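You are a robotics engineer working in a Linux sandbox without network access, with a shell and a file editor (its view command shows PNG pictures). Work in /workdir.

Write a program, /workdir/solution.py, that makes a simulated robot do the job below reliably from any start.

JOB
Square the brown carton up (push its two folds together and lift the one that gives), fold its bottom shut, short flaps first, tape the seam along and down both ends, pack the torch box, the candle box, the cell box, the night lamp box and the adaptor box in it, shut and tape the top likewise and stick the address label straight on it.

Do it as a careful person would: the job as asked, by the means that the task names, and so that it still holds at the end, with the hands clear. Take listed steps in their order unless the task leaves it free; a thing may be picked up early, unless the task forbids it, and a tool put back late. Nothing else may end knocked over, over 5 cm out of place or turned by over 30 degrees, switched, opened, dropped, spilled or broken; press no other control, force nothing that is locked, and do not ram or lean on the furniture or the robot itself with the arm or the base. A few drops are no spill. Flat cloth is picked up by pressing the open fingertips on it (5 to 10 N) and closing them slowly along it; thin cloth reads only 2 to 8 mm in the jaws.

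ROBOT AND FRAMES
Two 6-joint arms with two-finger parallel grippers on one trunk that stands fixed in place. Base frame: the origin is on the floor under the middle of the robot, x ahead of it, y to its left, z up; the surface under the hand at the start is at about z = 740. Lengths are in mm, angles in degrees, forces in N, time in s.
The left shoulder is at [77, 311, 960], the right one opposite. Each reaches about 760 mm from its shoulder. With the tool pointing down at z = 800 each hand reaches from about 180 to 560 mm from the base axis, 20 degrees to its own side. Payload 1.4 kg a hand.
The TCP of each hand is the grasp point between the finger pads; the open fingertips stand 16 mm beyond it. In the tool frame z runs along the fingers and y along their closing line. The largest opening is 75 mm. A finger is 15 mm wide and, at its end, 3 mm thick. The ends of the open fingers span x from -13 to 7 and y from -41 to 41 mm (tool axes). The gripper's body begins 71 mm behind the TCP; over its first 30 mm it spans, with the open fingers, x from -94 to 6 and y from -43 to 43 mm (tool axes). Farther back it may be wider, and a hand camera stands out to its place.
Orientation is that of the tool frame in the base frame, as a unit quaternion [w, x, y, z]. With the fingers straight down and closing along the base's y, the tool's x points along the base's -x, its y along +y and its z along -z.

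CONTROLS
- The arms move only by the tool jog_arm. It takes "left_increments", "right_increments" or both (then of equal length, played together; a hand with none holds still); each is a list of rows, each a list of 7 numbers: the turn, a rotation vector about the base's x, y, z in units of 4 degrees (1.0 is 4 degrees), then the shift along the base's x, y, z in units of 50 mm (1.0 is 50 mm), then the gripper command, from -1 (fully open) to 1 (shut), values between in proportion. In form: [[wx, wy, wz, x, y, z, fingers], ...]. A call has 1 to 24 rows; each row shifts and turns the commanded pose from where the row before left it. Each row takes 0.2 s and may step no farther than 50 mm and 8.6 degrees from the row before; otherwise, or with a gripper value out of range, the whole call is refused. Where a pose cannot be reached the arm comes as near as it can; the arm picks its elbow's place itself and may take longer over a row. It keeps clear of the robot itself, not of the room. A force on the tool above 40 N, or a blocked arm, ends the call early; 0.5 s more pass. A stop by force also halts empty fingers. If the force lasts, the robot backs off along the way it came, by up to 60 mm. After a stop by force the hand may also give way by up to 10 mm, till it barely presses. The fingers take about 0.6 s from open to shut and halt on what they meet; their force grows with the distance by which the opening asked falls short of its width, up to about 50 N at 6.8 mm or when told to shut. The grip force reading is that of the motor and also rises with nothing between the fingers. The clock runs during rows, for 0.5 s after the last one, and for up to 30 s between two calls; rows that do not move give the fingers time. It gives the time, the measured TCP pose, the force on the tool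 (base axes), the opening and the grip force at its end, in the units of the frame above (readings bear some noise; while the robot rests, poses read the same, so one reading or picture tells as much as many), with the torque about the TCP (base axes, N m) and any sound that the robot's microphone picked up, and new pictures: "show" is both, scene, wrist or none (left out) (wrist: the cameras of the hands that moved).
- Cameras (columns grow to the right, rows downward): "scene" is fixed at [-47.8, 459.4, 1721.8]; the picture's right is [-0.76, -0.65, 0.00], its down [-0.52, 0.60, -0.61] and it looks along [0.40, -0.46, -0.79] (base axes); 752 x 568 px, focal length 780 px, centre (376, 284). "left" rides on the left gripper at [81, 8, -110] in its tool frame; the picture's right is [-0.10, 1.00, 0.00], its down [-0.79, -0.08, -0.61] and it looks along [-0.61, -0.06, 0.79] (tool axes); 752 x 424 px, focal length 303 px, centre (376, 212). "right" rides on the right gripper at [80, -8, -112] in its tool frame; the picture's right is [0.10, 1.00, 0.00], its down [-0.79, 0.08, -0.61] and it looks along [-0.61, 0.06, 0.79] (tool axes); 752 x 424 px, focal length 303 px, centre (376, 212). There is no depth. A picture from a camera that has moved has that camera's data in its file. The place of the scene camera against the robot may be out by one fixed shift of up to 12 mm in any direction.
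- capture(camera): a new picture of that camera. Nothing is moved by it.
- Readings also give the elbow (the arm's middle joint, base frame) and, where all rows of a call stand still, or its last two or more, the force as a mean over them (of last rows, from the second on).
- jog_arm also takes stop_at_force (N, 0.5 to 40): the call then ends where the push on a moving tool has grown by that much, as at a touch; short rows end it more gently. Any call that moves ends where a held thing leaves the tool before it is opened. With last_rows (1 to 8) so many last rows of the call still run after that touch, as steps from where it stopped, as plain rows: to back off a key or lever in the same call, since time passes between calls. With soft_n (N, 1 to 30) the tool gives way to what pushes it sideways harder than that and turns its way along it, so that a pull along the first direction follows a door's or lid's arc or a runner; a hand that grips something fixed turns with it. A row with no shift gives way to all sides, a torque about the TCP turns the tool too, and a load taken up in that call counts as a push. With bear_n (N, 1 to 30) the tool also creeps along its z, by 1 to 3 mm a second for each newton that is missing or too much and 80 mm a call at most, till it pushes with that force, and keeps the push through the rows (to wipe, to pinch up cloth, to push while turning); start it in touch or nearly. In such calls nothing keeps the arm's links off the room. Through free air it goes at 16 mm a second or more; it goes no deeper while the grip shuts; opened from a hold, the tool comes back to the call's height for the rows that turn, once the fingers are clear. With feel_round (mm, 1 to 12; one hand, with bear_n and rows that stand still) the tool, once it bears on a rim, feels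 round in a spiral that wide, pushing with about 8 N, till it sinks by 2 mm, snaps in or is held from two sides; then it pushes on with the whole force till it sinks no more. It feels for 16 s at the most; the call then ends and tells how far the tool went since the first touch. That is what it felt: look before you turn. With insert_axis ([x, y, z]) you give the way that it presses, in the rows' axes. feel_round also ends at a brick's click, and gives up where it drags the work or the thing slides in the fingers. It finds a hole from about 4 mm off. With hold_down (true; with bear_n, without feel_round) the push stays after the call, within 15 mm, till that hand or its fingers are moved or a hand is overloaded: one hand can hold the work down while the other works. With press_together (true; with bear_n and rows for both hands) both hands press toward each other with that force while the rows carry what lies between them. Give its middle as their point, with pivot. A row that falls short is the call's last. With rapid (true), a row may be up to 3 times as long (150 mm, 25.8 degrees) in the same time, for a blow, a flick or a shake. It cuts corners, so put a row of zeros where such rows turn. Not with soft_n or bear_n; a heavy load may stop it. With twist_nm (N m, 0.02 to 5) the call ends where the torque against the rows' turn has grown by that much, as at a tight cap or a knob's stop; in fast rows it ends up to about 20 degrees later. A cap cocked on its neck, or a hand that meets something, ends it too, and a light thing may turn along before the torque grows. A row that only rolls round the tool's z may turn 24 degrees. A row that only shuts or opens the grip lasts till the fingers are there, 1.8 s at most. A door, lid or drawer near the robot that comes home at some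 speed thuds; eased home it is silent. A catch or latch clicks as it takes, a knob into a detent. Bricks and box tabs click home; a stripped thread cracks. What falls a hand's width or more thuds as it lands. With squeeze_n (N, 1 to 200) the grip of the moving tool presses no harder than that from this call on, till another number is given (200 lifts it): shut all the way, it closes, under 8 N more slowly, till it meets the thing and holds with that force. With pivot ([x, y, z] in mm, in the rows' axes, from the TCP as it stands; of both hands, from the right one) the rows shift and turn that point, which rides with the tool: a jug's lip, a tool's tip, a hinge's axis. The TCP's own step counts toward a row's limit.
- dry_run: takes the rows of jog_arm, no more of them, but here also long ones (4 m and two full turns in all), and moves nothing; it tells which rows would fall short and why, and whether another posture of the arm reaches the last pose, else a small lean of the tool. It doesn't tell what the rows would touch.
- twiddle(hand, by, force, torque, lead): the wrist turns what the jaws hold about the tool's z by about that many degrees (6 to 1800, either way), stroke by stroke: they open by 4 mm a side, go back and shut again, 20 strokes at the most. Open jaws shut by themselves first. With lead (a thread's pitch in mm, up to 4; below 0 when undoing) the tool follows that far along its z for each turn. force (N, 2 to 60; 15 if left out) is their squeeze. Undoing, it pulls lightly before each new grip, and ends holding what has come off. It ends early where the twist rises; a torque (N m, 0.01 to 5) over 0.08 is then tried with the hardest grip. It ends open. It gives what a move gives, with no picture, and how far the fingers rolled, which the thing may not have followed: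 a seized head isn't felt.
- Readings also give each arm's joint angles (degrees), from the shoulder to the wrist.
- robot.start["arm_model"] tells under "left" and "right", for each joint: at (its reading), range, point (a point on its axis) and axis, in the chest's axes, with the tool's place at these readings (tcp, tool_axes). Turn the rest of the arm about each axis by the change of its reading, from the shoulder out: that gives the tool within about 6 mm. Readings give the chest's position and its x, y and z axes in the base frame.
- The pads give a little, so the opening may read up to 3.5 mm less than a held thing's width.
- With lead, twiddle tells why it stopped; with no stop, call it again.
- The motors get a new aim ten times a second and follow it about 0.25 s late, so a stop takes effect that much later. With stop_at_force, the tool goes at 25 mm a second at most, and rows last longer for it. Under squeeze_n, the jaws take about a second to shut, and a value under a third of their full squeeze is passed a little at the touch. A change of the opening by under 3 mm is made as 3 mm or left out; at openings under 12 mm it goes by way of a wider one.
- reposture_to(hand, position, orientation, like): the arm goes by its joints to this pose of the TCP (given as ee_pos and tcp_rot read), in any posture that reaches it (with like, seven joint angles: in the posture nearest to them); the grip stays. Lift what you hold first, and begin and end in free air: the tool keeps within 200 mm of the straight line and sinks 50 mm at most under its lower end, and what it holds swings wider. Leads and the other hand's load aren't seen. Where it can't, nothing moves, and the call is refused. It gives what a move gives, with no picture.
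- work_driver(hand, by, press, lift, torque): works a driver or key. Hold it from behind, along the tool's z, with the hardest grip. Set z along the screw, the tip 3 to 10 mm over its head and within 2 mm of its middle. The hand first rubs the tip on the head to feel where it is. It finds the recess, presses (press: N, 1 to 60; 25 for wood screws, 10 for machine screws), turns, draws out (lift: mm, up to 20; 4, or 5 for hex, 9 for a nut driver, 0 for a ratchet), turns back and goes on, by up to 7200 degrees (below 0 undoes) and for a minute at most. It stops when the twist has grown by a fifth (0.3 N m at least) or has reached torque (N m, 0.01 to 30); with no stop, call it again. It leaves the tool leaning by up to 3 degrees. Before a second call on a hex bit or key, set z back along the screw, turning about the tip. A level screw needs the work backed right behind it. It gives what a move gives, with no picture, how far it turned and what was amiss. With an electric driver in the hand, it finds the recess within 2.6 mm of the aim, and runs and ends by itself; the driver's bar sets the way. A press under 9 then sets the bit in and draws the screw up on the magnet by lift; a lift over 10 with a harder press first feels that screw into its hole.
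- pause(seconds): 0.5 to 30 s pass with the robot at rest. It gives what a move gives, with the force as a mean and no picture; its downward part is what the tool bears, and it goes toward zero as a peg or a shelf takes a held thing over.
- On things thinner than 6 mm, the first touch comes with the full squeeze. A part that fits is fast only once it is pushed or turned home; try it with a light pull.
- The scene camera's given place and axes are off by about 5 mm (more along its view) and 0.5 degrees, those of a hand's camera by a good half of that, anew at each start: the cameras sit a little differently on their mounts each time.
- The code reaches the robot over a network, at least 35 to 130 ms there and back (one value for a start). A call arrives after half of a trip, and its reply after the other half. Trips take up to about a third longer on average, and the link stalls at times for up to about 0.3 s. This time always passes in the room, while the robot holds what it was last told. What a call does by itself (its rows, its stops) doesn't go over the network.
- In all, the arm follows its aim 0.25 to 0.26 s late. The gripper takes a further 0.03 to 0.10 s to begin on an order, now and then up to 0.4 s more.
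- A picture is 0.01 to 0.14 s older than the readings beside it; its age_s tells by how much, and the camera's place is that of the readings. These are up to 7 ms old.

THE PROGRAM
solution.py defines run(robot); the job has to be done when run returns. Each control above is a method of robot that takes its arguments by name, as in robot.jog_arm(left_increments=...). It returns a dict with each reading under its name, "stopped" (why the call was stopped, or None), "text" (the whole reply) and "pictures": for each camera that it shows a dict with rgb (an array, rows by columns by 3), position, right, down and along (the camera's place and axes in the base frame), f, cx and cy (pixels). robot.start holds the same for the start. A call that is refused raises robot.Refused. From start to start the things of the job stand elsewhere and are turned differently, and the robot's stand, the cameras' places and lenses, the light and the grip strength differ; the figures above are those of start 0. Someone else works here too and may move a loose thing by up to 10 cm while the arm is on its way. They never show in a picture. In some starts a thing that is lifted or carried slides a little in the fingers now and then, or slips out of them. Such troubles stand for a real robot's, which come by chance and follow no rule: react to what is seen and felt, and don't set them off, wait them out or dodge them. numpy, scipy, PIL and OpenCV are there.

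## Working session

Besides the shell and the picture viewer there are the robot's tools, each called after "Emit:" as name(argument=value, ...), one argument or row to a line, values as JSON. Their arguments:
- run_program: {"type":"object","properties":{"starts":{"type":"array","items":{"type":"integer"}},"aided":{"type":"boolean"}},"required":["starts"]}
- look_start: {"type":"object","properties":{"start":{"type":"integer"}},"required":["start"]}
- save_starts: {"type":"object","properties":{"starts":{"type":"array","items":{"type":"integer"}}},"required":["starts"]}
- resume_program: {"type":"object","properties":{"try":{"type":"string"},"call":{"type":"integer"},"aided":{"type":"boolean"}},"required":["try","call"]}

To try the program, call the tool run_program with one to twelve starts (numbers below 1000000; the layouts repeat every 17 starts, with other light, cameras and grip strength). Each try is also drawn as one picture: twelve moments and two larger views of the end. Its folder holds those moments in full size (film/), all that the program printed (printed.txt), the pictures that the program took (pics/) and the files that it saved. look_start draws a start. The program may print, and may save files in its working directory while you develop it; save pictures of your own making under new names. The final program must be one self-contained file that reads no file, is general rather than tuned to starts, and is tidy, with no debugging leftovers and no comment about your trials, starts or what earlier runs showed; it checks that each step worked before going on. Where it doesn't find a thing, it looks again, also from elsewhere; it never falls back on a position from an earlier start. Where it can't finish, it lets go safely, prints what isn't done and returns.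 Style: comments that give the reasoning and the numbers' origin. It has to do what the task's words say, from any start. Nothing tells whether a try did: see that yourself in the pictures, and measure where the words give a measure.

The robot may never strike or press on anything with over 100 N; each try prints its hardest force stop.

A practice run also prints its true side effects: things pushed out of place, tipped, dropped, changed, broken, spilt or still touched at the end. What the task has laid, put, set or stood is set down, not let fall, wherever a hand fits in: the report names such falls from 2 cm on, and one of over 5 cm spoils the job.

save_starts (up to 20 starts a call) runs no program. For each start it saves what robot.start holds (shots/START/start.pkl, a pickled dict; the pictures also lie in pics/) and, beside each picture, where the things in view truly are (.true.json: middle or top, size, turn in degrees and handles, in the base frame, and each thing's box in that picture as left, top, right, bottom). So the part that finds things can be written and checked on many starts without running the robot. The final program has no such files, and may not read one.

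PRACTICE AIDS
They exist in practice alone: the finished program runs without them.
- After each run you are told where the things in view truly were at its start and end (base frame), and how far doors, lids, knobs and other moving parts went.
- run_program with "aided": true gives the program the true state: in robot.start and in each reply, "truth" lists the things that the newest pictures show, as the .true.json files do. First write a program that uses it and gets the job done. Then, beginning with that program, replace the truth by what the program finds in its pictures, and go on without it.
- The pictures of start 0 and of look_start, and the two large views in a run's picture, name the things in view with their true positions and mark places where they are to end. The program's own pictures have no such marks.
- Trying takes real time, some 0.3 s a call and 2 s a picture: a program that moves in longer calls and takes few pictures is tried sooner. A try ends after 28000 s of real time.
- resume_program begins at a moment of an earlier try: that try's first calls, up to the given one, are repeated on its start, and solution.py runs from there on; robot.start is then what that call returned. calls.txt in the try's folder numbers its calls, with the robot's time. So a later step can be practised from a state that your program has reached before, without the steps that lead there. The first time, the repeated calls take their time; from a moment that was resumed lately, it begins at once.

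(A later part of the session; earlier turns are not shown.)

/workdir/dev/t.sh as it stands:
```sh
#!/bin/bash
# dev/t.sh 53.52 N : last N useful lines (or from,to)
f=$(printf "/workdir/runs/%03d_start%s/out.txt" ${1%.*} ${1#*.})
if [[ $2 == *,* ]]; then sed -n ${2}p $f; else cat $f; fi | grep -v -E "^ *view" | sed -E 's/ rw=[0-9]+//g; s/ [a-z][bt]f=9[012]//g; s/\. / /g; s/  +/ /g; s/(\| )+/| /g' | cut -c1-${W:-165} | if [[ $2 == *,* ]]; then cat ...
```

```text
truly, at the start (base frame, mm): brown carton middle [360.0, -115.0, 742.0], turned -90.0 degrees; torch box middle [267.0, 222.0, 759.0], turned -105.0 degrees; brown carton inside top [315.0, -115.0, 818.0], turned -90.0 degrees; candle box middle [271.0, 74.0, 755.0], turned 72.0 degrees; cell box middle [409.0, 175.0, 752.0], turned -121.0 degrees; night lamp box middle [531.0, 195.0, 760.0], turned 128.0 degrees; adaptor box middle [480.0, 59.0, 760.0], turned -140.0 degrees; address label middle [580.0, -360.0, 815.0], turned -90.0 degrees; brown carton left bottom flap middle [275.0, -80.0, 748.0], turned to 0.0 degrees (shut 90.0, open 0.0); brown carton front bottom flap middle [271.0, -115.0, 742.0], turned to 0.0 degrees (shut 90.0, open 0.0); brown carton left wall middle [360.0, -80.0, 748.0], turned to 2.0 degrees (shut 90.0, open 0.0); brown carton back bottom flap middle [271.0, -265.0, 751.0], turned to 0.0 degrees (shut 90.0, open 0.0); brown carton back wall middle [360.0, -265.0, 751.0], turned to 178.0 degrees (shut 90.0, open 0.0); brown carton left top flap middle [445.0, -80.0, 748.0], turned to 0.0 degrees (shut 90.0, open 0.0); brown carton front top flap middle [449.0, -115.0, 742.0], turned to 0.0 degrees (shut 90.0, open 0.0); brown carton right bottom flap middle [275.0, -300.0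, 744.0], turned to -0.0 degrees (shut 90.0, open 0.0)
truly, at the end (base frame, mm): brown carton middle [414.0, -4.0, 792.0], turned 152.0 degrees; address label middle [445.0, 70.0, 845.0], turned -116.0 degrees; lantern hood middle [405.0, 530.0, 874.0], turned -90.0 degrees; leaking battery middle [325.0, 380.0, 771.0], turned -90.0 degrees; lantern globe middle [405.0, 530.0, 834.0], turned -90.0 degrees; reflector middle [405.0, 530.0, 820.0], turned -90.0 degrees; lamp unit middle [405.0, 530.0, 821.0], turned -90.0 degrees; screw collar middle [405.0, 530.0, 797.0], turned -90.0 degrees; brown carton right top flap middle [382.0, 101.0, 837.0], turned to 93.9 degrees (shut 90.0, open 0.0); red tape gun middle [388.0, -499.0, 769.0], turned 2.0 degrees; brown carton back top flap middle [462.0, 101.0, 843.0], turned to 90.3 degrees (shut 90.0, open 0.0); scrap tray middle [475.0, 365.0, 755.0], turned -93.0 degrees; brown carton right wall middle [348.0, 117.0, 792.0], turned to 87.4 degrees (shut 90.0, open 0.0); lantern base middle [405.0, 530.0, 766.0], turned -90.0 degrees; brown carton back wall middle [480.0, 135.0, 792.0], turned to 92.6 degrees (shut 90.0, open 0.0); brown carton front top flap middle [432.0, 30.0, 843.0], turned to 90.3 degrees (shut 90.0, open 0.0)
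truly, parts that move: brown carton left bottom flap turns from 90 (shut) to 0 (open) degrees: 0 at the start, 0 to 151.2 on the way, 89.7 at the end; brown carton front bottom flap turns from 90 (shut) to 0 (open) degrees: 0 at the start, -4.8 to 90.3 on the way, 90 at the end; brown carton left wall turns from 90 (shut) to 0 (open) degrees: 2 at the start, 2 to 102.2 on the way, 87.4 at the end; brown carton back bottom flap turns from 90 (shut) to 0 (open) degrees: 0 at the start, -11.7 to 90.4 on the way, 90 at the end; brown carton back wall turns from 90 (shut) to 0 (open) degrees: 178 at the start, 45 to 178 on the way, 92.6 at the end; brown carton left top flap turns from 90 (shut) to 0 (open) degrees: 0 at the start, -3.5 to 100.9 on the way, 90 at the end; brown carton front top flap turns from 90 (shut) to 0 (open) degrees: 0 at the start, -3.9 to 90.4 on the way, 90.3 at the end; brown carton right bottom flap turns from 90 (shut) to 0 (open) degrees: -0 at the start, -0.4 to 149 on the way, 89.7 at the end

start 130: the program ran to its end; ended at 1180 s after 774 calls; force stops 0; side effects: none; picture: runs/070_start130/film.png
truly, at the start (base frame, mm): brown carton middle [460.0, -15.0, 742.0], turned -90.0 degrees; torch box middle [384.0, 353.0, 759.0], turned 41.0 degrees; brown carton inside top [415.0, -15.0, 818.0], turned -90.0 degrees; candle box middle [386.0, 142.0, 755.0], turned -165.0 degrees; cell box middle [592.0, 301.0, 752.0], turned -104.0 degrees; night lamp box middle [641.0, 46.0, 760.0], turned -143.0 degrees; adaptor box middle [696.0, 241.0, 760.0], turned -77.0 degrees; address label middle [680.0, -260.0, 815.0], turned -90.0 degrees; brown carton back bottom flap middle [371.0, -165.0, 751.0], turned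 to 0.0 degrees (shut 90.0, open 0.0); brown carton front bottom flap middle [371.0, -15.0, 742.0], turned to 0.0 degrees (shut 90.0, open 0.0); lantern hood middle [505.0, 630.0, 874.0], turned -90.0 degrees; brown carton left bottom flap middle [375.0, 20.0, 748.0], turned to 0.0 degrees (shut 90.0, open 0.0); leaking battery middle [425.0, 480.0, 771.0], turned -90.0 degrees; brown carton right bottom flap middle [375.0, -200.0, 744.0], turned to -0.0 degrees (shut 90.0, open 0.0); lantern globe middle [505.0, 630.0, 834.0], turned -90.0 degrees; brown carton back wall middle [460.0, -165.0, 751.0], turned to 178.0 degrees (shut 90.0, open 0.0)
truly, at the end (base frame, mm): brown carton middle [408.0, 7.0, 792.0], turned 154.0 degrees; address label middle [436.0, 76.0, 845.0], turned -117.0 degrees; brown carton right top flap middle [374.0, 111.0, 839.0], turned to 90.6 degrees (shut 90.0, open 0.0); brown carton back top flap middle [453.0, 113.0, 843.0], turned to 90.3 degrees (shut 90.0, open 0.0); leaking battery middle [425.0, 480.0, 771.0], turned -90.0 degrees; brown carton right wall middle [339.0, 126.0, 792.0], turned to 87.4 degrees (shut 90.0, open 0.0); red tape gun middle [493.0, -401.0, 769.0], turned 3.0 degrees; brown carton back wall middle [470.0, 148.0, 792.0], turned to 92.6 degrees (shut 90.0, open 0.0); brown carton front top flap middle [425.0, 41.0, 843.0], turned to 90.2 degrees (shut 90.0, open 0.0); lantern hood middle [505.0, 630.0, 874.0], turned -90.0 degrees; lantern globe middle [505.0, 630.0, 834.0], turned -90.0 degrees; brown carton left top flap middle [505.0, 43.0, 839.0], turned to 89.9 degrees (shut 90.0, open 0.0); reflector middle [505.0, 630.0, 820.0], turned -90.0 degrees; brown carton back bottom flap middle [453.0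, 113.0, 742.0], turned to 90.0 degrees (shut 90.0, open 0.0); lamp unit middle [505.0, 630.0, 821.0], turned -90.0 degrees
truly, parts that move: brown carton back bottom flap turns from 90 (shut) to 0 (open) degrees: 0 at the start, -10.4 to 90.4 on the way, 90 at the end; brown carton front bottom flap turns from 90 (shut) to 0 (open) degrees: 0 at the start, -4.4 to 90.3 on the way, 90 at the end; brown carton left bottom flap turns from 90 (shut) to 0 (open) degrees: 0 at the start, 0 to 149.3 on the way, 89.7 at the end; brown carton right bottom flap turns from 90 (shut) to 0 (open) degrees: -0 at the start, -0.1 to 151.6 on the way, 89.7 at the end; brown carton back wall turns from 90 (shut) to 0 (open) degrees: 178 at the start, 45 to 178 on the way, 92.6 at the end; brown carton left wall turns from 90 (shut) to 0 (open) degrees: 2 at the start, 2 to 97.3 on the way, 87.4 at the end; brown carton right wall turns from 90 (shut) to 0 (open) degrees: 2 at the start, 2 to 135 on the way, 87.4 at the end; brown carton back top flap turns from 90 (shut) to 0 (open) degrees: 0 at the start, -0.8 to 90.3 on the way, 90.3 at the end

start 133: the program ran to its end; ended at 1254 s after 824 calls; force stops 0; side effects: none; picture: runs/070_start133/film.png
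truly, at the start (base frame, mm): brown carton middle [402.0, -146.0, 742.0], turned -76.0 degrees; torch box middle [368.0, 253.0, 759.0], turned -65.0 degrees; brown carton inside top [359.0, -157.0, 818.0], turned -76.0 degrees; candle box middle [340.0, 99.0, 755.0], turned -108.0 degrees; cell box middle [467.0, 59.0, 752.0], turned 74.0 degrees; night lamp box middle [583.0, 125.0, 760.0], turned -63.0 degrees; adaptor box middle [621.0, -158.0, 760.0], turned 144.0 degrees; address label middle [704.0, -353.0, 815.0], turned -98.0 degrees; leaking battery middle [425.0, 380.0, 771.0], turned -90.0 degrees; lantern hood middle [505.0, 530.0, 874.0], turned -90.0 degrees; brown carton left bottom flap middle [311.0, -132.0, 748.0], turned to 0.0 degrees (shut 90.0, open 0.0); lantern globe middle [505.0, 530.0, 834.0], turned -90.0 degrees; brown carton front bottom flap middle [316.0, -167.0, 742.0], turned to 0.0 degrees (shut 90.0, open 0.0); lamp unit middle [505.0, 530.0, 821.0], turned -90.0 degrees; brown carton left wall middle [393.0, -112.0, 748.0], turned to 2.0 degrees (shut 90.0, open 0.0); screw collar middle [505.0, 530.0, 797.0], turned -90.0 degrees
truly, at the end (base frame, mm): brown carton middle [401.0, -33.0, 792.0], turned 151.0 degrees; address label middle [431.0, 34.0, 845.0], turned -118.0 degrees; lantern hood middle [505.0, 530.0, 874.0], turned -90.0 degrees; leaking battery middle [425.0, 380.0, 771.0], turned -90.0 degrees; lantern globe middle [505.0, 530.0, 834.0], turned -90.0 degrees; brown carton right top flap middle [373.0, 73.0, 839.0], turned to 90.3 degrees (shut 90.0, open 0.0); reflector middle [505.0, 530.0, 820.0], turned -90.0 degrees; lamp unit middle [505.0, 530.0, 821.0], turned -90.0 degrees; brown carton back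 top flap middle [452.0, 70.0, 843.0], turned to 90.3 degrees (shut 90.0, open 0.0); screw collar middle [505.0, 530.0, 797.0], turned -90.0 degrees; brown carton right wall middle [339.0, 90.0, 792.0], turned to 87.6 degrees (shut 90.0, open 0.0); brown carton back wall middle [471.0, 104.0, 792.0], turned to 92.4 degrees (shut 90.0, open 0.0); scrap tray middle [575.0, 365.0, 755.0], turned -93.0 degrees; lantern base middle [505.0, 530.0, 766.0], turned -90.0 degrees; red tape gun middle [488.0, -532.0, 769.0], turned 0.0 degrees; brown carton front top flap middle [420.0, 0.0, 843.0], turned to 90.3 degrees (shut 90.0, open 0.0)
truly, parts that move: brown carton left bottom flap turns from 90 (shut) to 0 (open) degrees: 0 at the start, 0 to 146.9 on the way, 89.7 at the end; brown carton front bottom flap turns from 90 (shut) to 0 (open) degrees: 0 at the start, -4.2 to 90.4 on the way, 90 at the end; brown carton left wall turns from 90 (shut) to 0 (open) degrees: 2 at the start, 2 to 104.5 on the way, 87.6 at the end; brown carton back bottom flap turns from 90 (shut) to 0 (open) degrees: 0 at the start, -9 to 90.4 on the way, 90 at the end; brown carton left top flap turns from 90 (shut) to 0 (open) degrees: 0 at the start, -3.8 to 100.9 on the way, 90 at the end; brown carton back wall turns from 90 (shut) to 0 (open) degrees: 178 at the start, 45 to 178 on the way, 92.4 at the end; brown carton right bottom flap turns from 90 (shut) to 0 (open) degrees: -0 at the start, -0 to 152.8 on the way, 89.7 at the end; brown carton right wall turns from 90 (shut) to 0 (open) degrees: 2 at the start, 2 to 135 on the way, 87.6 at the end

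start 134: the program ran to its end; ended at 1247 s after 813 calls; force stops 0; side effects: none; picture: runs/070_start134/film.png
truly, at the start (base frame, mm): brown carton middle [377.0, -132.0, 742.0], turned -66.0 degrees; torch box middle [413.0, 134.0, 759.0], turned -179.0 degrees; brown carton inside top [336.0, -150.0, 818.0], turned -66.0 degrees; candle box middle [378.0, 43.0, 755.0], turned -175.0 degrees; cell box middle [525.0, 52.0, 752.0], turned -87.0 degrees; night lamp box middle [578.0, 183.0, 760.0], turned -48.0 degrees; adaptor box middle [612.0, -37.0, 760.0], turned -125.0 degrees; address label middle [650.0, -359.0, 815.0], turned -83.0 degrees; lantern hood middle [455.0, 530.0, 874.0], turned -90.0 degrees; brown carton left bottom flap middle [285.0, -135.0, 748.0], turned to 0.0 degrees (shut 90.0, open 0.0); brown carton front bottom flap middle [296.0, -168.0, 742.0], turned to 0.0 degrees (shut 90.0, open 0.0); leaking battery middle [375.0, 380.0, 771.0], turned -90.0 degrees; brown carton left wall middle [363.0, -100.0, 748.0], turned to 2.0 degrees (shut 90.0, open 0.0); lantern globe middle [455.0, 530.0, 834.0], turned -90.0 degrees; screw collar middle [455.0, 530.0, 797.0], turned -90.0 degrees; brown carton back bottom flap middle [358.0, -305.0, 751.0], turned to 0.0 degrees (shut 90.0, open 0.0)
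truly, at the end (base frame, mm): brown carton middle [407.0, -6.0, 792.0], turned 155.0 degrees; address label middle [436.0, 67.0, 845.0], turned -114.0 degrees; lantern hood middle [455.0, 530.0, 874.0], turned -90.0 degrees; leaking battery middle [375.0, 380.0, 771.0], turned -90.0 degrees; lantern globe middle [455.0, 530.0, 834.0], turned -90.0 degrees; brown carton right top flap middle [371.0, 97.0, 839.0], turned to 90.4 degrees (shut 90.0, open 0.0); reflector middle [455.0, 530.0, 820.0], turned -90.0 degrees; lamp unit middle [455.0, 530.0, 821.0], turned -90.0 degrees; brown carton back top flap middle [450.0, 101.0, 843.0], turned to 90.3 degrees (shut 90.0, open 0.0); screw collar middle [455.0, 530.0, 797.0], turned -90.0 degrees; brown carton right wall middle [335.0, 112.0, 792.0], turned to 87.4 degrees (shut 90.0, open 0.0); brown carton back wall middle [466.0, 135.0, 792.0], turned to 92.6 degrees (shut 90.0, open 0.0); scrap tray middle [525.0, 365.0, 755.0], turned -93.0 degrees; lantern base middle [455.0, 530.0, 766.0], turned -90.0 degrees; brown carton front top flap middle [423.0, 28.0, 843.0], turned to 90.2 degrees (shut 90.0, open 0.0); brown carton left top flap middle [503.0, 32.0, 839.0], turned to 90.0 degrees (shut 90.0, open 0.0)
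truly, parts that move: brown carton left bottom flap turns from 90 (shut) to 0 (open) degrees: 0 at the start, 0 to 146.7 on the way, 89.7 at the end; brown carton front bottom flap turns from 90 (shut) to 0 (open) degrees: 0 at the start, -0.7 to 90.3 on the way, 90 at the end; brown carton left wall turns from 90 (shut) to 0 (open) degrees: 2 at the start, 2 to 99.1 on the way, 87.4 at the end; brown carton back bottom flap turns from 90 (shut) to 0 (open) degrees: 0 at the start, -10.7 to 90.3 on the way, 90 at the end; brown carton left top flap turns from 90 (shut) to 0 (open) degrees: 0 at the start, -3.6 to 101 on the way, 90 at the end; brown carton front top flap turns from 90 (shut) to 0 (open) degrees: 0 at the start, -3.5 to 90.3 on the way, 90.2 at the end; brown carton back wall turns from 90 (shut) to 0 (open) degrees: 178 at the start, 45 to 178 on the way, 92.6 at the end; brown carton back top flap turns from 90 (shut) to 0 (open) degrees: 0 at the start, 0 to 90.3 on the way, 90.3 at the end

start 135: the program ran to its end; ended at 1524 s after 1008 calls; force stops 0; side effects: none; picture: runs/070_start135/film.png
truly, at the start (base frame, mm): brown carton middle [510.0, -115.0, 742.0], turned -90.0 degrees; torch box middle [398.0, 259.0, 759.0], turned 34.0 degrees; brown carton inside top [465.0, -115.0, 818.0], turned -90.0 degrees; candle box middle [586.0, 135.0, 755.0], turned -74.0 degrees; cell box middle [710.0, 148.0, 752.0], turned -31.0 degrees; night lamp box middle [556.0, 259.0, 760.0], turned 3.0 degrees; adaptor box middle [691.0, -37.0, 760.0], turned -101.0 degrees; address label middle [730.0, -360.0, 815.0], turned -90.0 degrees; brown carton front bottom flap middle [421.0, -115.0, 742.0], turned to 0.0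 degrees (shut 90.0, open 0.0); brown carton back bottom flap middle [421.0, -265.0, 751.0], turned to 0.0 degrees (shut 90.0, open 0.0); brown carton left bottom flap middle [425.0, -80.0, 748.0], turned to 0.0 degrees (shut 90.0, open 0.0); leaking battery middle [475.0, 380.0, 771.0], turned -90.0 degrees; lantern hood middle [555.0, 530.0, 874.0], turned -90.0 degrees; lantern globe middle [555.0, 530.0, 834.0], turned -90.0 degrees; reflector middle [555.0, 530.0, 820.0], turned -90.0 degrees; lamp unit middle [555.0, 530.0, 821.0], turned -90.0 degrees
truly, at the end (base frame, mm): brown carton middle [408.0, 44.0, 792.0], turned 155.0 degrees; address label middle [437.0, 119.0, 845.0], turned -116.0 degrees; brown carton right top flap middle [373.0, 146.0, 839.0], turned to 90.0 degrees (shut 90.0, open 0.0); brown carton back top flap middle [454.0, 150.0, 843.0], turned to 90.3 degrees (shut 90.0, open 0.0); brown carton right wall middle [338.0, 162.0, 792.0], turned to 88.4 degrees (shut 90.0, open 0.0); leaking battery middle [475.0, 380.0, 771.0], turned -90.0 degrees; brown carton back wall middle [471.0, 184.0, 792.0], turned to 91.6 degrees (shut 90.0, open 0.0); lantern hood middle [555.0, 530.0, 874.0], turned -90.0 degrees; brown carton front top flap middle [424.0, 78.0, 843.0], turned to 90.3 degrees (shut 90.0, open 0.0); lantern globe middle [555.0, 530.0, 834.0], turned -90.0 degrees; reflector middle [555.0, 530.0, 820.0], turned -90.0 degrees; brown carton left top flap middle [505.0, 81.0, 839.0], turned to 90.0 degrees (shut 90.0, open 0.0); lamp unit middle [555.0, 530.0, 821.0], turned -90.0 degrees; screw collar middle [555.0, 530.0, 797.0], turned -90.0 degrees; red tape gun middle [549.0, -508.0, 769.0], turned 2.0 degrees
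truly, parts that move: brown carton front bottom flap turns from 90 (shut) to 0 (open) degrees: 0 at the start, -0.9 to 90.3 on the way, 90 at the end; brown carton back bottom flap turns from 90 (shut) to 0 (open) degrees: 0 at the start, -6 to 90.5 on the way, 90 at the end; brown carton left bottom flap turns from 90 (shut) to 0 (open) degrees: 0 at the start, 0 to 148.7 on the way, 89.7 at the end; brown carton left wall turns from 90 (shut) to 0 (open) degrees: 2 at the start, 2 to 104.5 on the way, 88.4 at the end; brown carton back wall turns from 90 (shut) to 0 (open) degrees: 178 at the start, 45 to 178 on the way, 91.6 at the end; brown carton back top flap turns from 90 (shut) to 0 (open) degrees: 0 at the start, -15.2 to 90.6 on the way, 90.3 at the end; brown carton left top flap turns from 90 (shut) to 0 (open) degrees: 0 at the start, -5.1 to 106 on the way, 90 at the end; brown carton front top flap turns from 90 (shut) to 0 (open) degrees: 0 at the start, -19.8 to 90.3 on the way, 90.3 at the end

start 120: the program ran to its end; ended at 1592 s after 1031 calls; force stops 0; side effects: none; picture: runs/070_start120/film.png
truly, at the start (base frame, mm): torch box middle [236.0, 354.0, 759.0], turned -23.0 degrees; brown carton inside top [241.0, -3.0, 818.0], turned -91.0 degrees; candle box middle [294.0, 196.0, 755.0], turned -8.0 degrees; cell box middle [460.0, 220.0, 752.0], turned -161.0 degrees; night lamp box middle [463.0, 332.0, 760.0], turned -158.0 degrees; adaptor box middle [513.0, 43.0, 760.0], turned 20.0 degrees; address label middle [503.0, -177.0, 815.0], turned -105.0 degrees; lantern hood middle [355.0, 680.0, 874.0], turned -90.0 degrees; lantern globe middle [355.0, 680.0, 834.0], turned -90.0 degrees; reflector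 middle [355.0, 680.0, 820.0], turned -90.0 degrees; lamp unit middle [355.0, 680.0, 821.0], turned -90.0 degrees; leaking battery middle [275.0, 530.0, 771.0], turned -90.0 degrees; screw collar middle [355.0, 680.0, 797.0], turned -90.0 degrees; lantern base middle [355.0, 680.0, 766.0], turned -90.0 degrees; brown carton left wall middle [286.0, 31.0, 748.0], turned to 2.0 degrees (shut 90.0, open 0.0); brown carton back wall middle [283.0, -154.0, 751.0], turned to 178.0 degrees (shut 90.0, open 0.0)
truly, at the end (base frame, mm): brown carton middle [406.0, -3.0, 792.0], turned 156.0 degrees; address label middle [432.0, 72.0, 845.0], turned -113.0 degrees; red tape gun middle [351.0, -389.0, 769.0], turned 6.0 degrees; brown carton right top flap middle [368.0, 100.0, 838.0], turned to 91.4 degrees (shut 90.0, open 0.0); brown carton back top flap middle [449.0, 105.0, 843.0], turned to 90.3 degrees (shut 90.0, open 0.0); leaking battery middle [275.0, 530.0, 771.0], turned -90.0 degrees; brown carton right wall middle [333.0, 114.0, 792.0], turned to 88.1 degrees (shut 90.0, open 0.0); brown carton back wall middle [465.0, 140.0, 792.0], turned to 91.9 degrees (shut 90.0, open 0.0); scrap tray middle [425.0, 515.0, 755.0], turned -93.0 degrees; lantern hood middle [355.0, 680.0, 874.0], turned -90.0 degrees; label feeder middle [529.0, -184.0, 777.0], turned -104.0 degrees; brown carton front top flap middle [422.0, 32.0, 843.0], turned to 90.3 degrees (shut 90.0, open 0.0); lantern globe middle [355.0, 680.0, 834.0], turned -90.0 degrees; reflector middle [355.0, 680.0, 820.0], turned -90.0 degrees; brown carton left top flap middle [502.0, 37.0, 839.0], turned to 90.0 degrees (shut 90.0, open 0.0); lamp unit middle [355.0, 680.0, 821.0], turned -90.0 degrees
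truly, parts that move: brown carton left wall turns from 90 (shut) to 0 (open) degrees: 2 at the start, 2 to 101.8 on the way, 88.1 at the end; brown carton back wall turns from 90 (shut) to 0 (open) degrees: 178 at the start, 45 to 178 on the way, 91.9 at the end; brown carton front bottom flap turns from 90 (shut) to 0 (open) degrees: 0 at the start, -0.7 to 90.3 on the way, 90 at the end; brown carton left bottom flap turns from 90 (shut) to 0 (open) degrees: 0 at the start, -0.9 to 148.7 on the way, 89.7 at the end; brown carton back bottom flap turns from 90 (shut) to 0 (open) degrees: 0 at the start, -13.3 to 90.3 on the way, 90 at the end; brown carton front top flap turns from 90 (shut) to 0 (open) degrees: 0 at the start, -1.5 to 90.3 on the way, 90.3 at the end; brown carton left top flap turns from 90 (shut) to 0 (open) degrees: 0 at the start, -3.2 to 100.8 on the way, 90 at the end; brown carton back top flap turns from 90 (shut) to 0 (open) degrees: 0 at the start, -1.3 to 90.5 on the way, 90.3 at the end

start 126: the program ran to its end; ended at 1344 s after 886 calls; force stops 0; side effects: none; picture: runs/070_start126/film.png
truly, at the start (base frame, mm): brown carton middle [459.0, -157.0, 742.0], turned -89.0 degrees; torch box middle [555.0, 4.0, 759.0], turned -3.0 degrees; brown carton inside top [414.0, -158.0, 818.0], turned -89.0 degrees; candle box middle [373.0, 42.0, 755.0], turned 155.0 degrees; cell box middle [548.0, 123.0, 752.0], turned 152.0 degrees; night lamp box middle [455.0, 157.0, 760.0], turned -102.0 degrees; adaptor box middle [703.0, 127.0, 760.0], turned -91.0 degrees; address label middle [688.0, -383.0, 815.0], turned -102.0 degrees; brown carton back bottom flap middle [372.0, -308.0, 751.0], turned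 to 0.0 degrees (shut 90.0, open 0.0); brown carton front bottom flap middle [370.0, -158.0, 742.0], turned to 0.0 degrees (shut 90.0, open 0.0); brown carton left bottom flap middle [374.0, -123.0, 748.0], turned to 0.0 degrees (shut 90.0, open 0.0); lantern hood middle [505.0, 480.0, 874.0], turned -90.0 degrees; leaking battery middle [425.0, 330.0, 771.0], turned -90.0 degrees; lantern globe middle [505.0, 480.0, 834.0], turned -90.0 degrees; brown carton back wall middle [461.0, -307.0, 751.0], turned to 178.0 degrees (shut 90.0, open 0.0); reflector middle [505.0, 480.0, 820.0], turned -90.0 degrees
truly, at the end (base frame, mm): brown carton middle [398.0, -37.0, 792.0], turned 154.0 degrees; address label middle [427.0, 35.0, 845.0], turned -113.0 degrees; lantern hood middle [505.0, 480.0, 874.0], turned -90.0 degrees; leaking battery middle [425.0, 330.0, 771.0], turned -90.0 degrees; lantern globe middle [505.0, 480.0, 834.0], turned -90.0 degrees; reflector middle [505.0, 480.0, 820.0], turned -90.0 degrees; lamp unit middle [505.0, 480.0, 821.0], turned -90.0 degrees; screw collar middle [505.0, 480.0, 797.0], turned -90.0 degrees; brown carton right top flap middle [364.0, 67.0, 838.0], turned to 92.2 degrees (shut 90.0, open 0.0); brown carton back top flap middle [443.0, 69.0, 843.0], turned to 90.3 degrees (shut 90.0, open 0.0); brown carton right wall middle [329.0, 82.0, 792.0], turned to 87.5 degrees (shut 90.0, open 0.0); lantern base middle [505.0, 480.0, 766.0], turned -90.0 degrees; brown carton back wall middle [460.0, 103.0, 792.0], turned to 92.5 degrees (shut 90.0, open 0.0); scrap tray middle [575.0, 315.0, 755.0], turned -93.0 degrees; brown carton front top flap middle [415.0, -3.0, 843.0], turned to 90.2 degrees (shut 90.0, open 0.0)
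truly, parts that move: brown carton back bottom flap turns from 90 (shut) to 0 (open) degrees: 0 at the start, -8.3 to 90.4 on the way, 90 at the end; brown carton front bottom flap turns from 90 (shut) to 0 (open) degrees: 0 at the start, -2 to 90.4 on the way, 90 at the end; brown carton left bottom flap turns from 90 (shut) to 0 (open) degrees: 0 at the start, 0 to 148.8 on the way, 89.7 at the end; brown carton back wall turns from 90 (shut) to 0 (open) degrees: 178 at the start, 45 to 178 on the way, 92.5 at the end; brown carton left wall turns from 90 (shut) to 0 (open) degrees: 2 at the start, 2 to 105.3 on the way, 87.5 at the end; brown carton back top flap turns from 90 (shut) to 0 (open) degrees: 0 at the start, -16.6 to 90.4 on the way, 90.3 at the end; brown carton front top flap turns from 90 (shut) to 0 (open) degrees: 0 at the start, -16.2 to 90.3 on the way, 90.2 at the end; brown carton left top flap turns from 90 (shut) to 0 (open) degrees: 0 at the start, -2.9 to 100.7 on the way, 90 at the end

start 129: the program ran to its end; ended at 1227 s after 824 calls; force stops 0; side effects: none; picture: runs/070_start129/film.png
truly, at the start (base frame, mm): brown carton middle [377.0, -76.0, 742.0], turned -84.0 degrees; torch box middle [500.0, 255.0, 759.0], turned 158.0 degrees; brown carton inside top [333.0, -81.0, 818.0], turned -84.0 degrees; candle box middle [376.0, 134.0, 755.0], turned 164.0 degrees; cell box middle [605.0, 89.0, 752.0], turned -116.0 degrees; night lamp box middle [671.0, 216.0, 760.0], turned -164.0 degrees; adaptor box middle [597.0, -139.0, 760.0], turned -12.0 degrees; address label middle [677.0, -293.0, 815.0], turned -78.0 degrees; leaking battery middle [425.0, 430.0, 771.0], turned -90.0 degrees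; brown carton back bottom flap middle [303.0, -234.0, 751.0], turned to 0.0 degrees (shut 90.0, open 0.0); brown carton front bottom flap middle [289.0, -85.0, 742.0], turned to 0.0 degrees (shut 90.0, open 0.0); lantern hood middle [505.0, 580.0, 874.0], turned -90.0 degrees; brown carton left bottom flap middle [289.0, -50.0, 748.0], turned to 0.0 degrees (shut 90.0, open 0.0); brown carton back wall middle [392.0, -226.0, 751.0], turned to 178.0 degrees (shut 90.0, open 0.0); brown carton left wall middle [374.0, -41.0, 748.0], turned to 2.0 degrees (shut 90.0, open 0.0); brown carton right bottom flap middle [311.0, -269.0, 744.0], turned to -0.0 degrees (shut 90.0, open 0.0)
truly, at the end (base frame, mm): brown carton middle [400.0, -11.0, 792.0], turned 159.0 degrees; address label middle [425.0, 64.0, 845.0], turned -110.0 degrees; leaking battery middle [425.0, 430.0, 771.0], turned -90.0 degrees; brown carton right top flap middle [356.0, 89.0, 838.0], turned to 91.7 degrees (shut 90.0, open 0.0); lantern hood middle [505.0, 580.0, 874.0], turned -90.0 degrees; brown carton back top flap middle [435.0, 99.0, 843.0], turned to 90.3 degrees (shut 90.0, open 0.0); brown carton back wall middle [448.0, 135.0, 792.0], turned to 92.5 degrees (shut 90.0, open 0.0); brown carton right wall middle [320.0, 101.0, 792.0], turned to 87.5 degrees (shut 90.0, open 0.0); lantern globe middle [505.0, 580.0, 834.0], turned -90.0 degrees; reflector middle [505.0, 580.0, 820.0], turned -90.0 degrees; lamp unit middle [505.0, 580.0, 821.0], turned -90.0 degrees; screw collar middle [505.0, 580.0, 797.0], turned -90.0 degrees; brown carton front top flap middle [414.0, 25.0, 843.0], turned to 90.3 degrees (shut 90.0, open 0.0); scrap tray middle [575.0, 415.0, 755.0], turned -93.0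 degrees; red tape gun middle [546.0, -460.0, 769.0], turned -3.0 degrees; brown carton left top flap middle [493.0, 35.0, 839.0], turned to 90.0 degrees (shut 90.0, open 0.0)
truly, parts that move: brown carton back bottom flap turns from 90 (shut) to 0 (open) degrees: 0 at the start, -8 to 90.4 on the way, 90 at the end; brown carton front bottom flap turns from 90 (shut) to 0 (open) degrees: 0 at the start, -4.6 to 90.4 on the way, 90 at the end; brown carton left bottom flap turns from 90 (shut) to 0 (open) degrees: 0 at the start, 0 to 148.9 on the way, 89.7 at the end; brown carton back wall turns from 90 (shut) to 0 (open) degrees: 178 at the start, 45 to 178 on the way, 92.5 at the end; brown carton left wall turns from 90 (shut) to 0 (open) degrees: 2 at the start, 2 to 97.5 on the way, 87.5 at the end; brown carton right bottom flap turns from 90 (shut) to 0 (open) degrees: -0 at the start, -0 to 155.8 on the way, 91.2 at the end; brown carton right wall turns from 90 (shut) to 0 (open) degrees: 2 at the start, 2 to 135 on the way, 87.5 at the end; brown carton back top flap turns from 90 (shut) to 0 (open) degrees: 0 at the start, -3.4 to 90.4 on the way, 90.3 at the end

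start 122: the program ran to its end; ended at 1253 s after 837 calls; force stops 0; side effects: none; picture: runs/070_start122/film.png
truly, at the start (base frame, mm): brown carton middle [467.0, -10.0, 742.0], turned -82.0 degrees; torch box middle [336.0, 298.0, 759.0], turned 4.0 degrees; brown carton inside top [423.0, -16.0, 818.0], turned -82.0 degrees; candle box middle [330.0, 175.0, 755.0], turned -66.0 degrees; cell box middle [512.0, 279.0, 752.0], turned -51.0 degrees; night lamp box middle [647.0, 275.0, 760.0], turned 104.0 degrees; adaptor box middle [643.0, 174.0, 760.0], turned 120.0 degrees; address label middle [659.0, -273.0, 815.0], turned -104.0 degrees; brown carton back bottom flap middle [401.0, -171.0, 751.0], turned to 0.0 degrees (shut 90.0, open 0.0); brown carton front bottom flap middle [379.0, -23.0, 742.0], turned to 0.0 degrees (shut 90.0, open 0.0); brown carton left bottom flap middle [378.0, 12.0, 748.0], turned to 0.0 degrees (shut 90.0, open 0.0); brown carton right bottom flap middle [410.0, -205.0, 744.0], turned to -0.0 degrees (shut 90.0, open 0.0); brown carton back wall middle [489.0, -158.0, 751.0], turned to 178.0 degrees (shut 90.0, open 0.0); leaking battery middle [375.0, 480.0, 771.0], turned -90.0 degrees; brown carton left wall middle [462.0, 25.0, 748.0], turned to 2.0 degrees (shut 90.0, open 0.0); brown carton right wall middle [494.0, -193.0, 744.0], turned to 2.0 degrees (shut 90.0, open 0.0)
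truly, at the end (base frame, mm): brown carton middle [423.0, -15.0, 792.0], turned 157.0 degrees; address label middle [446.0, 61.0, 845.0], turned -112.0 degrees; leaking battery middle [375.0, 480.0, 771.0], turned -90.0 degrees; red tape gun middle [428.0, -435.0, 769.0], turned 12.0 degrees; brown carton right top flap middle [382.0, 87.0, 834.0], turned to 97.1 degrees (shut 90.0, open 0.0); brown carton back top flap middle [461.0, 94.0, 843.0], turned to 90.3 degrees (shut 90.0, open 0.0); brown carton right wall middle [346.0, 101.0, 792.0], turned to 87.5 degrees (shut 90.0, open 0.0); lantern hood middle [455.0, 630.0, 874.0], turned -90.0 degrees; brown carton back wall middle [476.0, 129.0, 792.0], turned to 92.5 degrees (shut 90.0, open 0.0); lantern globe middle [455.0, 630.0, 834.0], turned -90.0 degrees; scrap tray middle [525.0, 465.0, 755.0], turned -93.0 degrees; reflector middle [455.0, 630.0, 820.0], turned -90.0 degrees; lamp unit middle [455.0, 630.0, 821.0], turned -90.0 degrees; brown carton front top flap middle [438.0, 20.0, 843.0], turned to 90.3 degrees (shut 90.0, open 0.0); screw collar middle [455.0, 630.0, 797.0], turned -90.0 degrees; brown carton left top flap middle [517.0, 27.0, 839.0], turned to 90.0 degrees (shut 90.0, open 0.0)
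truly, parts that move: brown carton back bottom flap turns from 90 (shut) to 0 (open) degrees: 0 at the start, -9.5 to 90.3 on the way, 90 at the end; brown carton front bottom flap turns from 90 (shut) to 0 (open) degrees: 0 at the start, -3.1 to 90.3 on the way, 90 at the end; brown carton left bottom flap turns from 90 (shut) to 0 (open) degrees: 0 at the start, 0 to 147.4 on the way, 89.7 at the end; brown carton right bottom flap turns from 90 (shut) to 0 (open) degrees: -0 at the start, -0 to 147.9 on the way, 89.7 at the end; brown carton back wall turns from 90 (shut) to 0 (open) degrees: 178 at the start, 45 to 178 on the way, 92.5 at the end; brown carton left wall turns from 90 (shut) to 0 (open) degrees: 2 at the start, 2 to 103.8 on the way, 87.5 at the end; brown carton right wall turns from 90 (shut) to 0 (open) degrees: 2 at the start, 2 to 135 on the way, 87.5 at the end; brown carton back top flap turns from 90 (shut) to 0 (open) degrees: 0 at the start, -0.7 to 90.6 on the way, 90.3 at the end
```

```bash
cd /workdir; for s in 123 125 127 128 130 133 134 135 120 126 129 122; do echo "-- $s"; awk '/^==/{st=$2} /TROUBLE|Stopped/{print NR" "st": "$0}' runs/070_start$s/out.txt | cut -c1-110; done
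```

```text
-- 123
120 0: !! TROUBLE stopped in row 1 (right hand): the held thing left the tool; the commanded pose is now the m
180 2: !! TROUBLE stopped in row 6 (left hand): the arm was blocked (hand on something outside); the commanded
238 3: !! TROUBLE no room to carry the carton
245 3: !! TROUBLE no room to carry the carton
267 3: !! TROUBLE the flaps won't go down
285 3: !! TROUBLE the flaps won't go down
303 3: !! TROUBLE the flaps won't go down
321 3: !! TROUBLE the flaps won't go down
-- 125
-- 127
-- 128
-- 130
276 10: !! TROUBLE stopped in row 6 (left hand): the held thing left the tool; the commanded pose is now the m
-- 133
246 8: !! TROUBLE stopped in row 1 (left hand): the held thing left the tool; the commanded pose is now the me
-- 134
-- 135
145 2: !! TROUBLE a flap sprang open again
234 5: !! TROUBLE stopped in row 20 (left hand): the arm was blocked; the commanded pose is now the measured o
267 6: !! TROUBLE the torch box has been moved
339 8: !! TROUBLE no room to pack the cell box
-- 120
486 12: !! TROUBLE the tape has a gap
-- 126
191 4: !! TROUBLE stopped in row 24 (right hand): the held thing left the tool; the commanded pose is now the 
-- 129
227 6: !! TROUBLE the torch box has been moved
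-- 122
321 11: !! TROUBLE a flap jams
336 11: !! TROUBLE stopped in row 9 (left hand): the arm was blocked (hand on something outside); the commande
```

View /workdir/runs/070_start123/film.png

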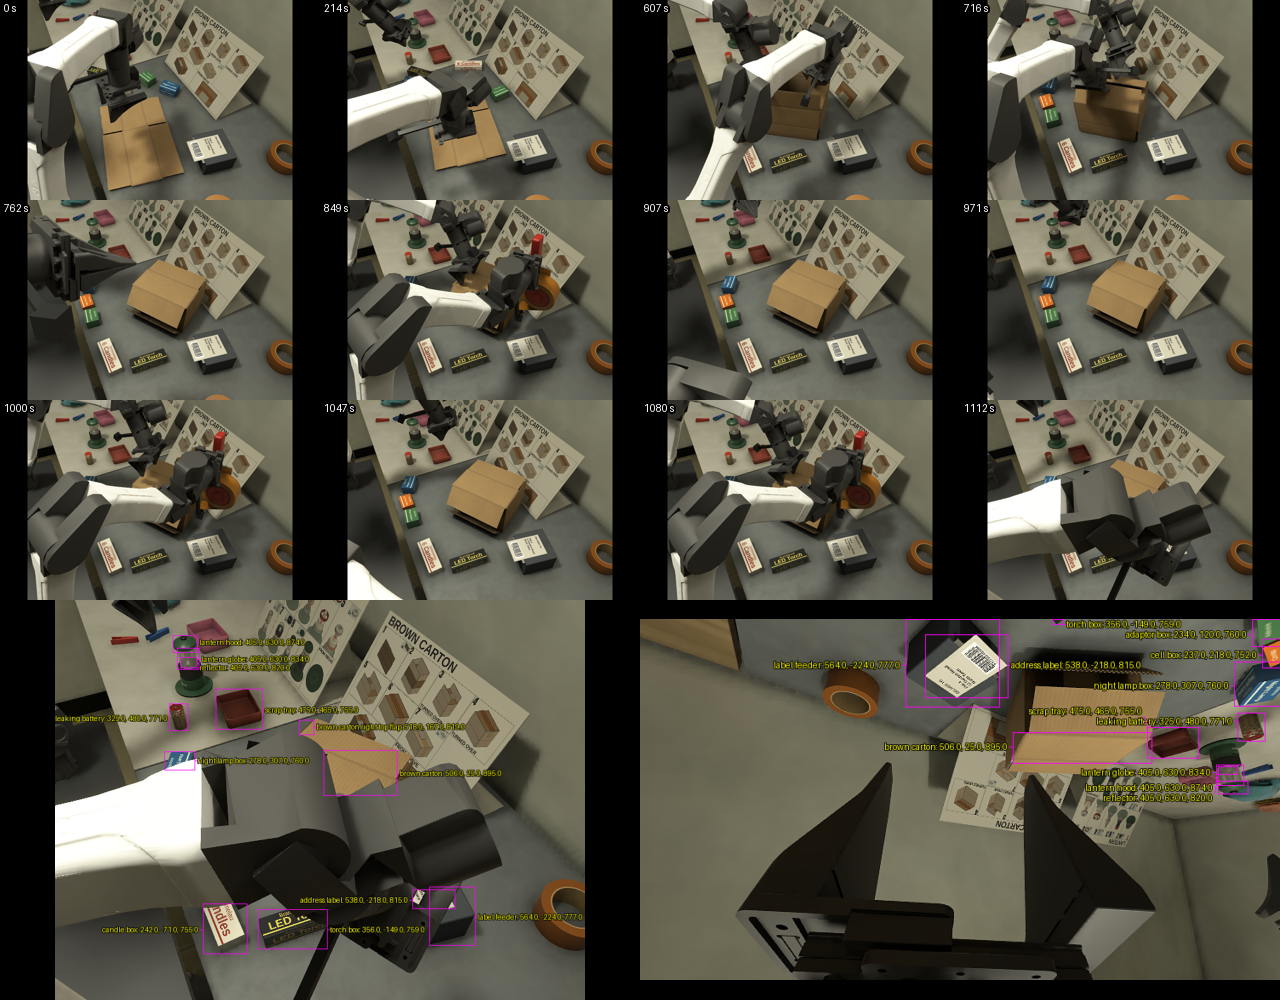

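```bash
cd /workdir; W=190 dev/t.sh 70.123 160,268
```

```text
 why risk10:14 | |
== 2 folding its bottom call 329 t=581 cpu=69
 plan fold the flaps [15.4 18.4 4.1 12.6 0.5 89.1 -1.4 14.5 16.7 39.9 20.1 2.2 44.2 -2.4] risk 1.89
 why | risk0.05:0 risk0.05:0 | risk2:3
 see #335 carton 0.94 [451 7 868.] -35.9 c 85.1 [ 0 -4 -1 3.] err [ 1 -1 3.] | [502, 68, 866] yaw 145.0 tilt 90 lw=85
 5 l [-4 -0 0.] -0.7 r [-2 -1 -2.] -0.5
 12 l [0 0 0.] -0.7 r [-0 -0 -1.] -0.5
 20 l [2 1 1.] -0.3 r [ 5 -0 -3.] 0.5
 30 l [1 1 1.] -0.1 r [ 4 1 -3.] 1.2
 42 l [3 2 0.] 0.5 r [-1 1 -3.] 1.1
 #343 [505, 65, 866] yaw 145.0 tilt 90 bbf=-2 fbf=-3 lbf=41 lw=83 rbf=37
 60 l [6 2 1.] 1.7 r [10 2 -5.] 3.0
 60 l [-3 1 -1.] 1.1 r [-5 -3 -0.] 2.1
 #346 [500, 68, 866] yaw 144.0 tilt 90 bbf=-3 fbf=-3 lbf=62 lw=86 rbf=64
 76 l [-3 2 14.] 0.5 r [-6 -6 14.] 0.9
 86 l [-2 1 10.] 0.1 r [-9 -7 12.] -1.0
 96 l [-0 -0 7.] 0.1 r [-5 -6 10.] -1.8
 >> 350 stopped in row 6 (left hand): the arm was blocked (hand on something outside); the commanded pose is now the measured one
 >> REFUSED 350 reposture_to it found no way there; nothing moved
 >> REFUSED 350 reposture_to it found no way there; nothing moved
!! TROUBLE stopped in row 6 (left hand): the arm was blocked (hand on something outside); the commanded pose is now the measured one
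 #351 [495, 72, 866] yaw 144.0 tilt 90 bbf=-2 fbf=-2 lbf=100 lw=87 rbf=102
 see #362 carton 0.93 [446 8 864.] -37.0 c 87.5 [111 -2 96 1.] err [ 2 -1 -1.] | [495, 71, 866] yaw 144.0 tilt 90 bbf=-2 fbf=-2 lbf=56 lw=88 rbf=55
 plan fold the flaps [ 28 14.6 -11.9 -18 -6.8 -35.5 0.4 27.6 13.7 20.1 17.5 15.3 52.6 -1.7] risk 0.97
 why | |
 see #368 carton 0.76 [445 8 866.] -36.4 c 86.1 [111 -1 110 0.] err [ 1 -1 1.] | [496, 70, 866] yaw 144.0 tilt 90 bbf=-2 fbf=-2 lbf=70 lw=87 rbf=58
 115 l [-13 1 -7.] -1.8 r [-12 -6 4.] -1.8
 132 l [-11 1 -6.] -1.8 r [-3 -3 6.] -1.8
 143 l [-12 1 -4.] 0.0 r [-0 -0 5.] 0.0
 154.0 l [-7 0 -5.] 0.0 r [-5 -3 2.] 0.0
 154.0 l [-8 0 -5.] 0.0 r [-6 -3 2.] 0.0
 #379 [493, 71, 868] yaw 143.0 tilt 90 bbf=-2 fbf=-2 lbf=157 lw=88 rbf=154
 >> 381 left hand out of reach, approached as far as the arm can: row 3 (row 3: the arm would meet the other arm; short by 17.0 mm and 3.0 degrees)
 >> 381 right hand out of reach, approached as far as the arm can: row 3 (row 3: the arm would meet the other arm; short by 9.0 mm and 1.0 degrees)
 >> REFUSED 381 reposture_to it found no way there; nothing moved
 see #387 carton 0.93 [450 3 864.] -38.9 c 87.9 [93 -3 94 -1.] err [ 2 -1 -3.] | [500, 64, 866] yaw 142.0 tilt 90 bbf=-2 fbf=-2 lbf=96 lw=88 rbf=94
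 plan fold the flaps [ 27.3 48 -37.4 -26.2 -0.2 20.3 -1.6 16.4 50 7.4 -9.6 -10.4 -36.2 -2.9] risk 0.22
 see #393 carton 0.93 [450 1 865.] -39.1 c 88.0 [93 -3 88 -3.] err [ 2 -3 -1.] | [500, 64, 866] yaw 142.0 tilt 90 bbf=-2 fbf=-2 lbf=96 lw=88 rbf=94
 5 l [-2 2 -2.] -0.5 r [-2 -1 0.] -0.5
 12 l [ 2 3 -2.] -0.1 r [-0 -2 1.] -0.5
 20 l [ 5 3 -3.] 1.0 r [ 3 -2 0.] 0.1
 30 l [-0 4 -2.] 0.9 r [ 1 -2 0.] 0.3
 42 l [-1 4 -3.] 0.6 r [ 1 -1 -0.] 0.5
 #402 [500, 66, 866] yaw 140.0 tilt 90 bbf=40 fbf=43 lbf=96 lw=87 rbf=94
 42 l [-1 4 -3.] 0.4 r [ 1 -2 -0.] 0.6
 #404 [500, 66, 866] yaw 140.0 tilt 90 bbf=40 fbf=43 lbf=96 lw=87 rbf=94
 #405 [500, 66, 866] yaw 140.0 tilt 90 bbf=40 fbf=43 lbf=96 lw=87 rbf=94
 60 l [-2 4 -4.] -0.1
 #407 [500, 65, 866] yaw 140.0 tilt 90 bbf=40 fbf=64 lbf=96 lw=87 rbf=94
 60 l [-2 4 -4.] -0.5
 #409 [500, 65, 866] yaw 140.0 tilt 90 bbf=40 fbf=64 lbf=96 lw=87 rbf=94
 #410 [500, 65, 866] yaw 140.0 tilt 90 bbf=40 fbf=64 lbf=96 lw=87 rbf=94
 76 l [-1 -0 3.] -0.7
 86 l [ 7 -4 -0.] 0.8
 86 l [ 3 -3 -2.] 1.3
 #414 [501, 66, 866] yaw 140.0 tilt 90 bbf=26 fbf=84 ftf=2 lbf=96 lw=88 rbf=94
 42 r [-3 -1 1.] 0.1
 #418 [501, 67, 866] yaw 140.0 tilt 90 bbf=42 ftf=3 lbf=96 lw=88 rbf=94
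 60 r [2 0 1.] 0.4
 #420 [502, 67, 866] yaw 140.0 tilt 90 bbf=56 ftf=3 lbf=96 lw=88 rbf=94
 76 r [5 3 7.] 1.5
 86 r [2 3 5.] 1.8
 89.0 r [3 3 3.] 2.4
 89.0 r [-5 -0 -3.] 1.5
 #425 [500, 65, 866] yaw 140.0 tilt 90 lbf=96 lw=88 rbf=94
 see #432 carton 0.43 [532 36 861.] -58.9 c 89.6 [ 83 48 103 92.] err [-39 -24 -33.] | [507, 23, 895] yaw 122.0 tilt 180 bbf=51 fbf=50 ftf=2 lbf=94 lw=88
 see #437 carton 0.93 [507 26 810.] -59.2 c 86.8 [91 49 93 69.] err [ 2 2 -8.] | [507, 23, 895] yaw 122.0 tilt 180 bbf=51 fbf=50 ftf=2 lbf=94 lw=88
== 3 taping its bottom call 437 t=754 cpu=99
 plan carry the carton [-65 -65.2 0.6 55.1 22 ] risk 1294.80
 why | joint:-18 finger:-3 palm:-17 arm:-14 risk4:4 refusal2:-12 | joint:-16 palm:-12 arm:6 refusal2:-10 | joint:-6 palm:-23 refusal2:-2 | palm:-23 | palm:-23 | finger:-2 palm:-23 | palm:-18
!! TROUBLE no room to carry the carton
 #438 [507, 23, 895] yaw 122.0 tilt 180 bbf=51 fbf=50 ftf=2 lbf=94 lw=88
 see #446 carton 0.89 [505 25 816.] -59.0 c 87.7 [91 49 93 50.] err [ 2 1 -2.] | [507, 23, 895] yaw 122.0 tilt 180 bbf=51 fbf=50 ftf=2 lbf=94 lw=88
 plan carry the carton [-65 -64.9 1 54.1 22 ] risk 1115.20
 why | joint:-17 finger:-4 palm:-17 arm:-13 risk4:5 refusal2:-11 | joint:-15 finger:-2 palm:-12 arm:6 refusal2:-9 | joint:-6 palm:-23 refusal2:-2 | palm:-23 | palm:-23 | finger:-8 palm:-23 |
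!! TROUBLE no room to carry the carton
 #447 [507, 23, 895] yaw 122.0 tilt 180 bbf=51 fbf=50 ftf=2 lbf=94 lw=88
 see #454 carton 0.88 [505 24 817.] -58.9 c 87.8 [91 49 93 50.] err [ 2 1 -2.] | [507, 23, 895] yaw 122.0 tilt 180 bbf=51 fbf=50 ftf=2 lbf=94 lw=88
 see #457 gun 0.96 [ 325 -433 769.] -0.9 err [-3 -1 0.] 0.4 tilt 0
 plan move the gun [ 40.6 21.2 -0.3 240 -501.8 34.3] risk 0.01
 see #460 gun 0.94 [ 322 -431 769.] -0.9 err [-6 1 0.] 0.4 tilt 0
 see #472 gun 0.95 [ 244 -501 769.] 33.4 err [-3 1 -0.] -0.4 tilt 0
 see #475 gun 0.87 [ 246 -499 769.] 33.6 err [-1 3 -0.] -0.1 tilt 0
 see #481 carton 0.91 [507 24 816.] -58.7 c 87.3 [92 48 93 50.] err [ 4 1 -3.] | [507, 23, 895] yaw 122.0 tilt 180 bbf=51 fbf=50 ftf=2 lbf=94 lw=88
 held gun [-1 -0.5 1.6] [-0 0.3 0.9] 3.4
 see #486 gun 0.77 [ 586 -120 1173.] -33.2 err [-0 -4 0.] 6.0 tilt 91
 see #486 gun 0.76 [ 584 -120 1172.] -33.9 err [-1 -5 -1.] 5.3 tilt 91
 (150.5, 0, 85) [151.8 -1.5 0.3] 2.0 
 plan hold the carton [-70 0 0 -2.2 25.4 0 ] risk 0.01
 see #491 carton 0.90 [507 23 817.] -58.4 c 86.8 [92 49 93 51.] err [ 5 -1 -1.] | [507, 23, 895] yaw 122.0 tilt 180 bbf=51 fbf=50 ftf=2 lbf=94 lw=88
 hold [-80.4 -5.3 19.7]
 #496 [507, 23, 895] yaw 122.0 tilt 180 bbf=51 fbf=50 ftf=2 lbf=94 lw=87
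!! TROUBLE the flaps won't go down
 #497 [507, 23, 895] yaw 122.0 tilt 180 bbf=51 fbf=50 ftf=2 lbf=94 lw=87
```

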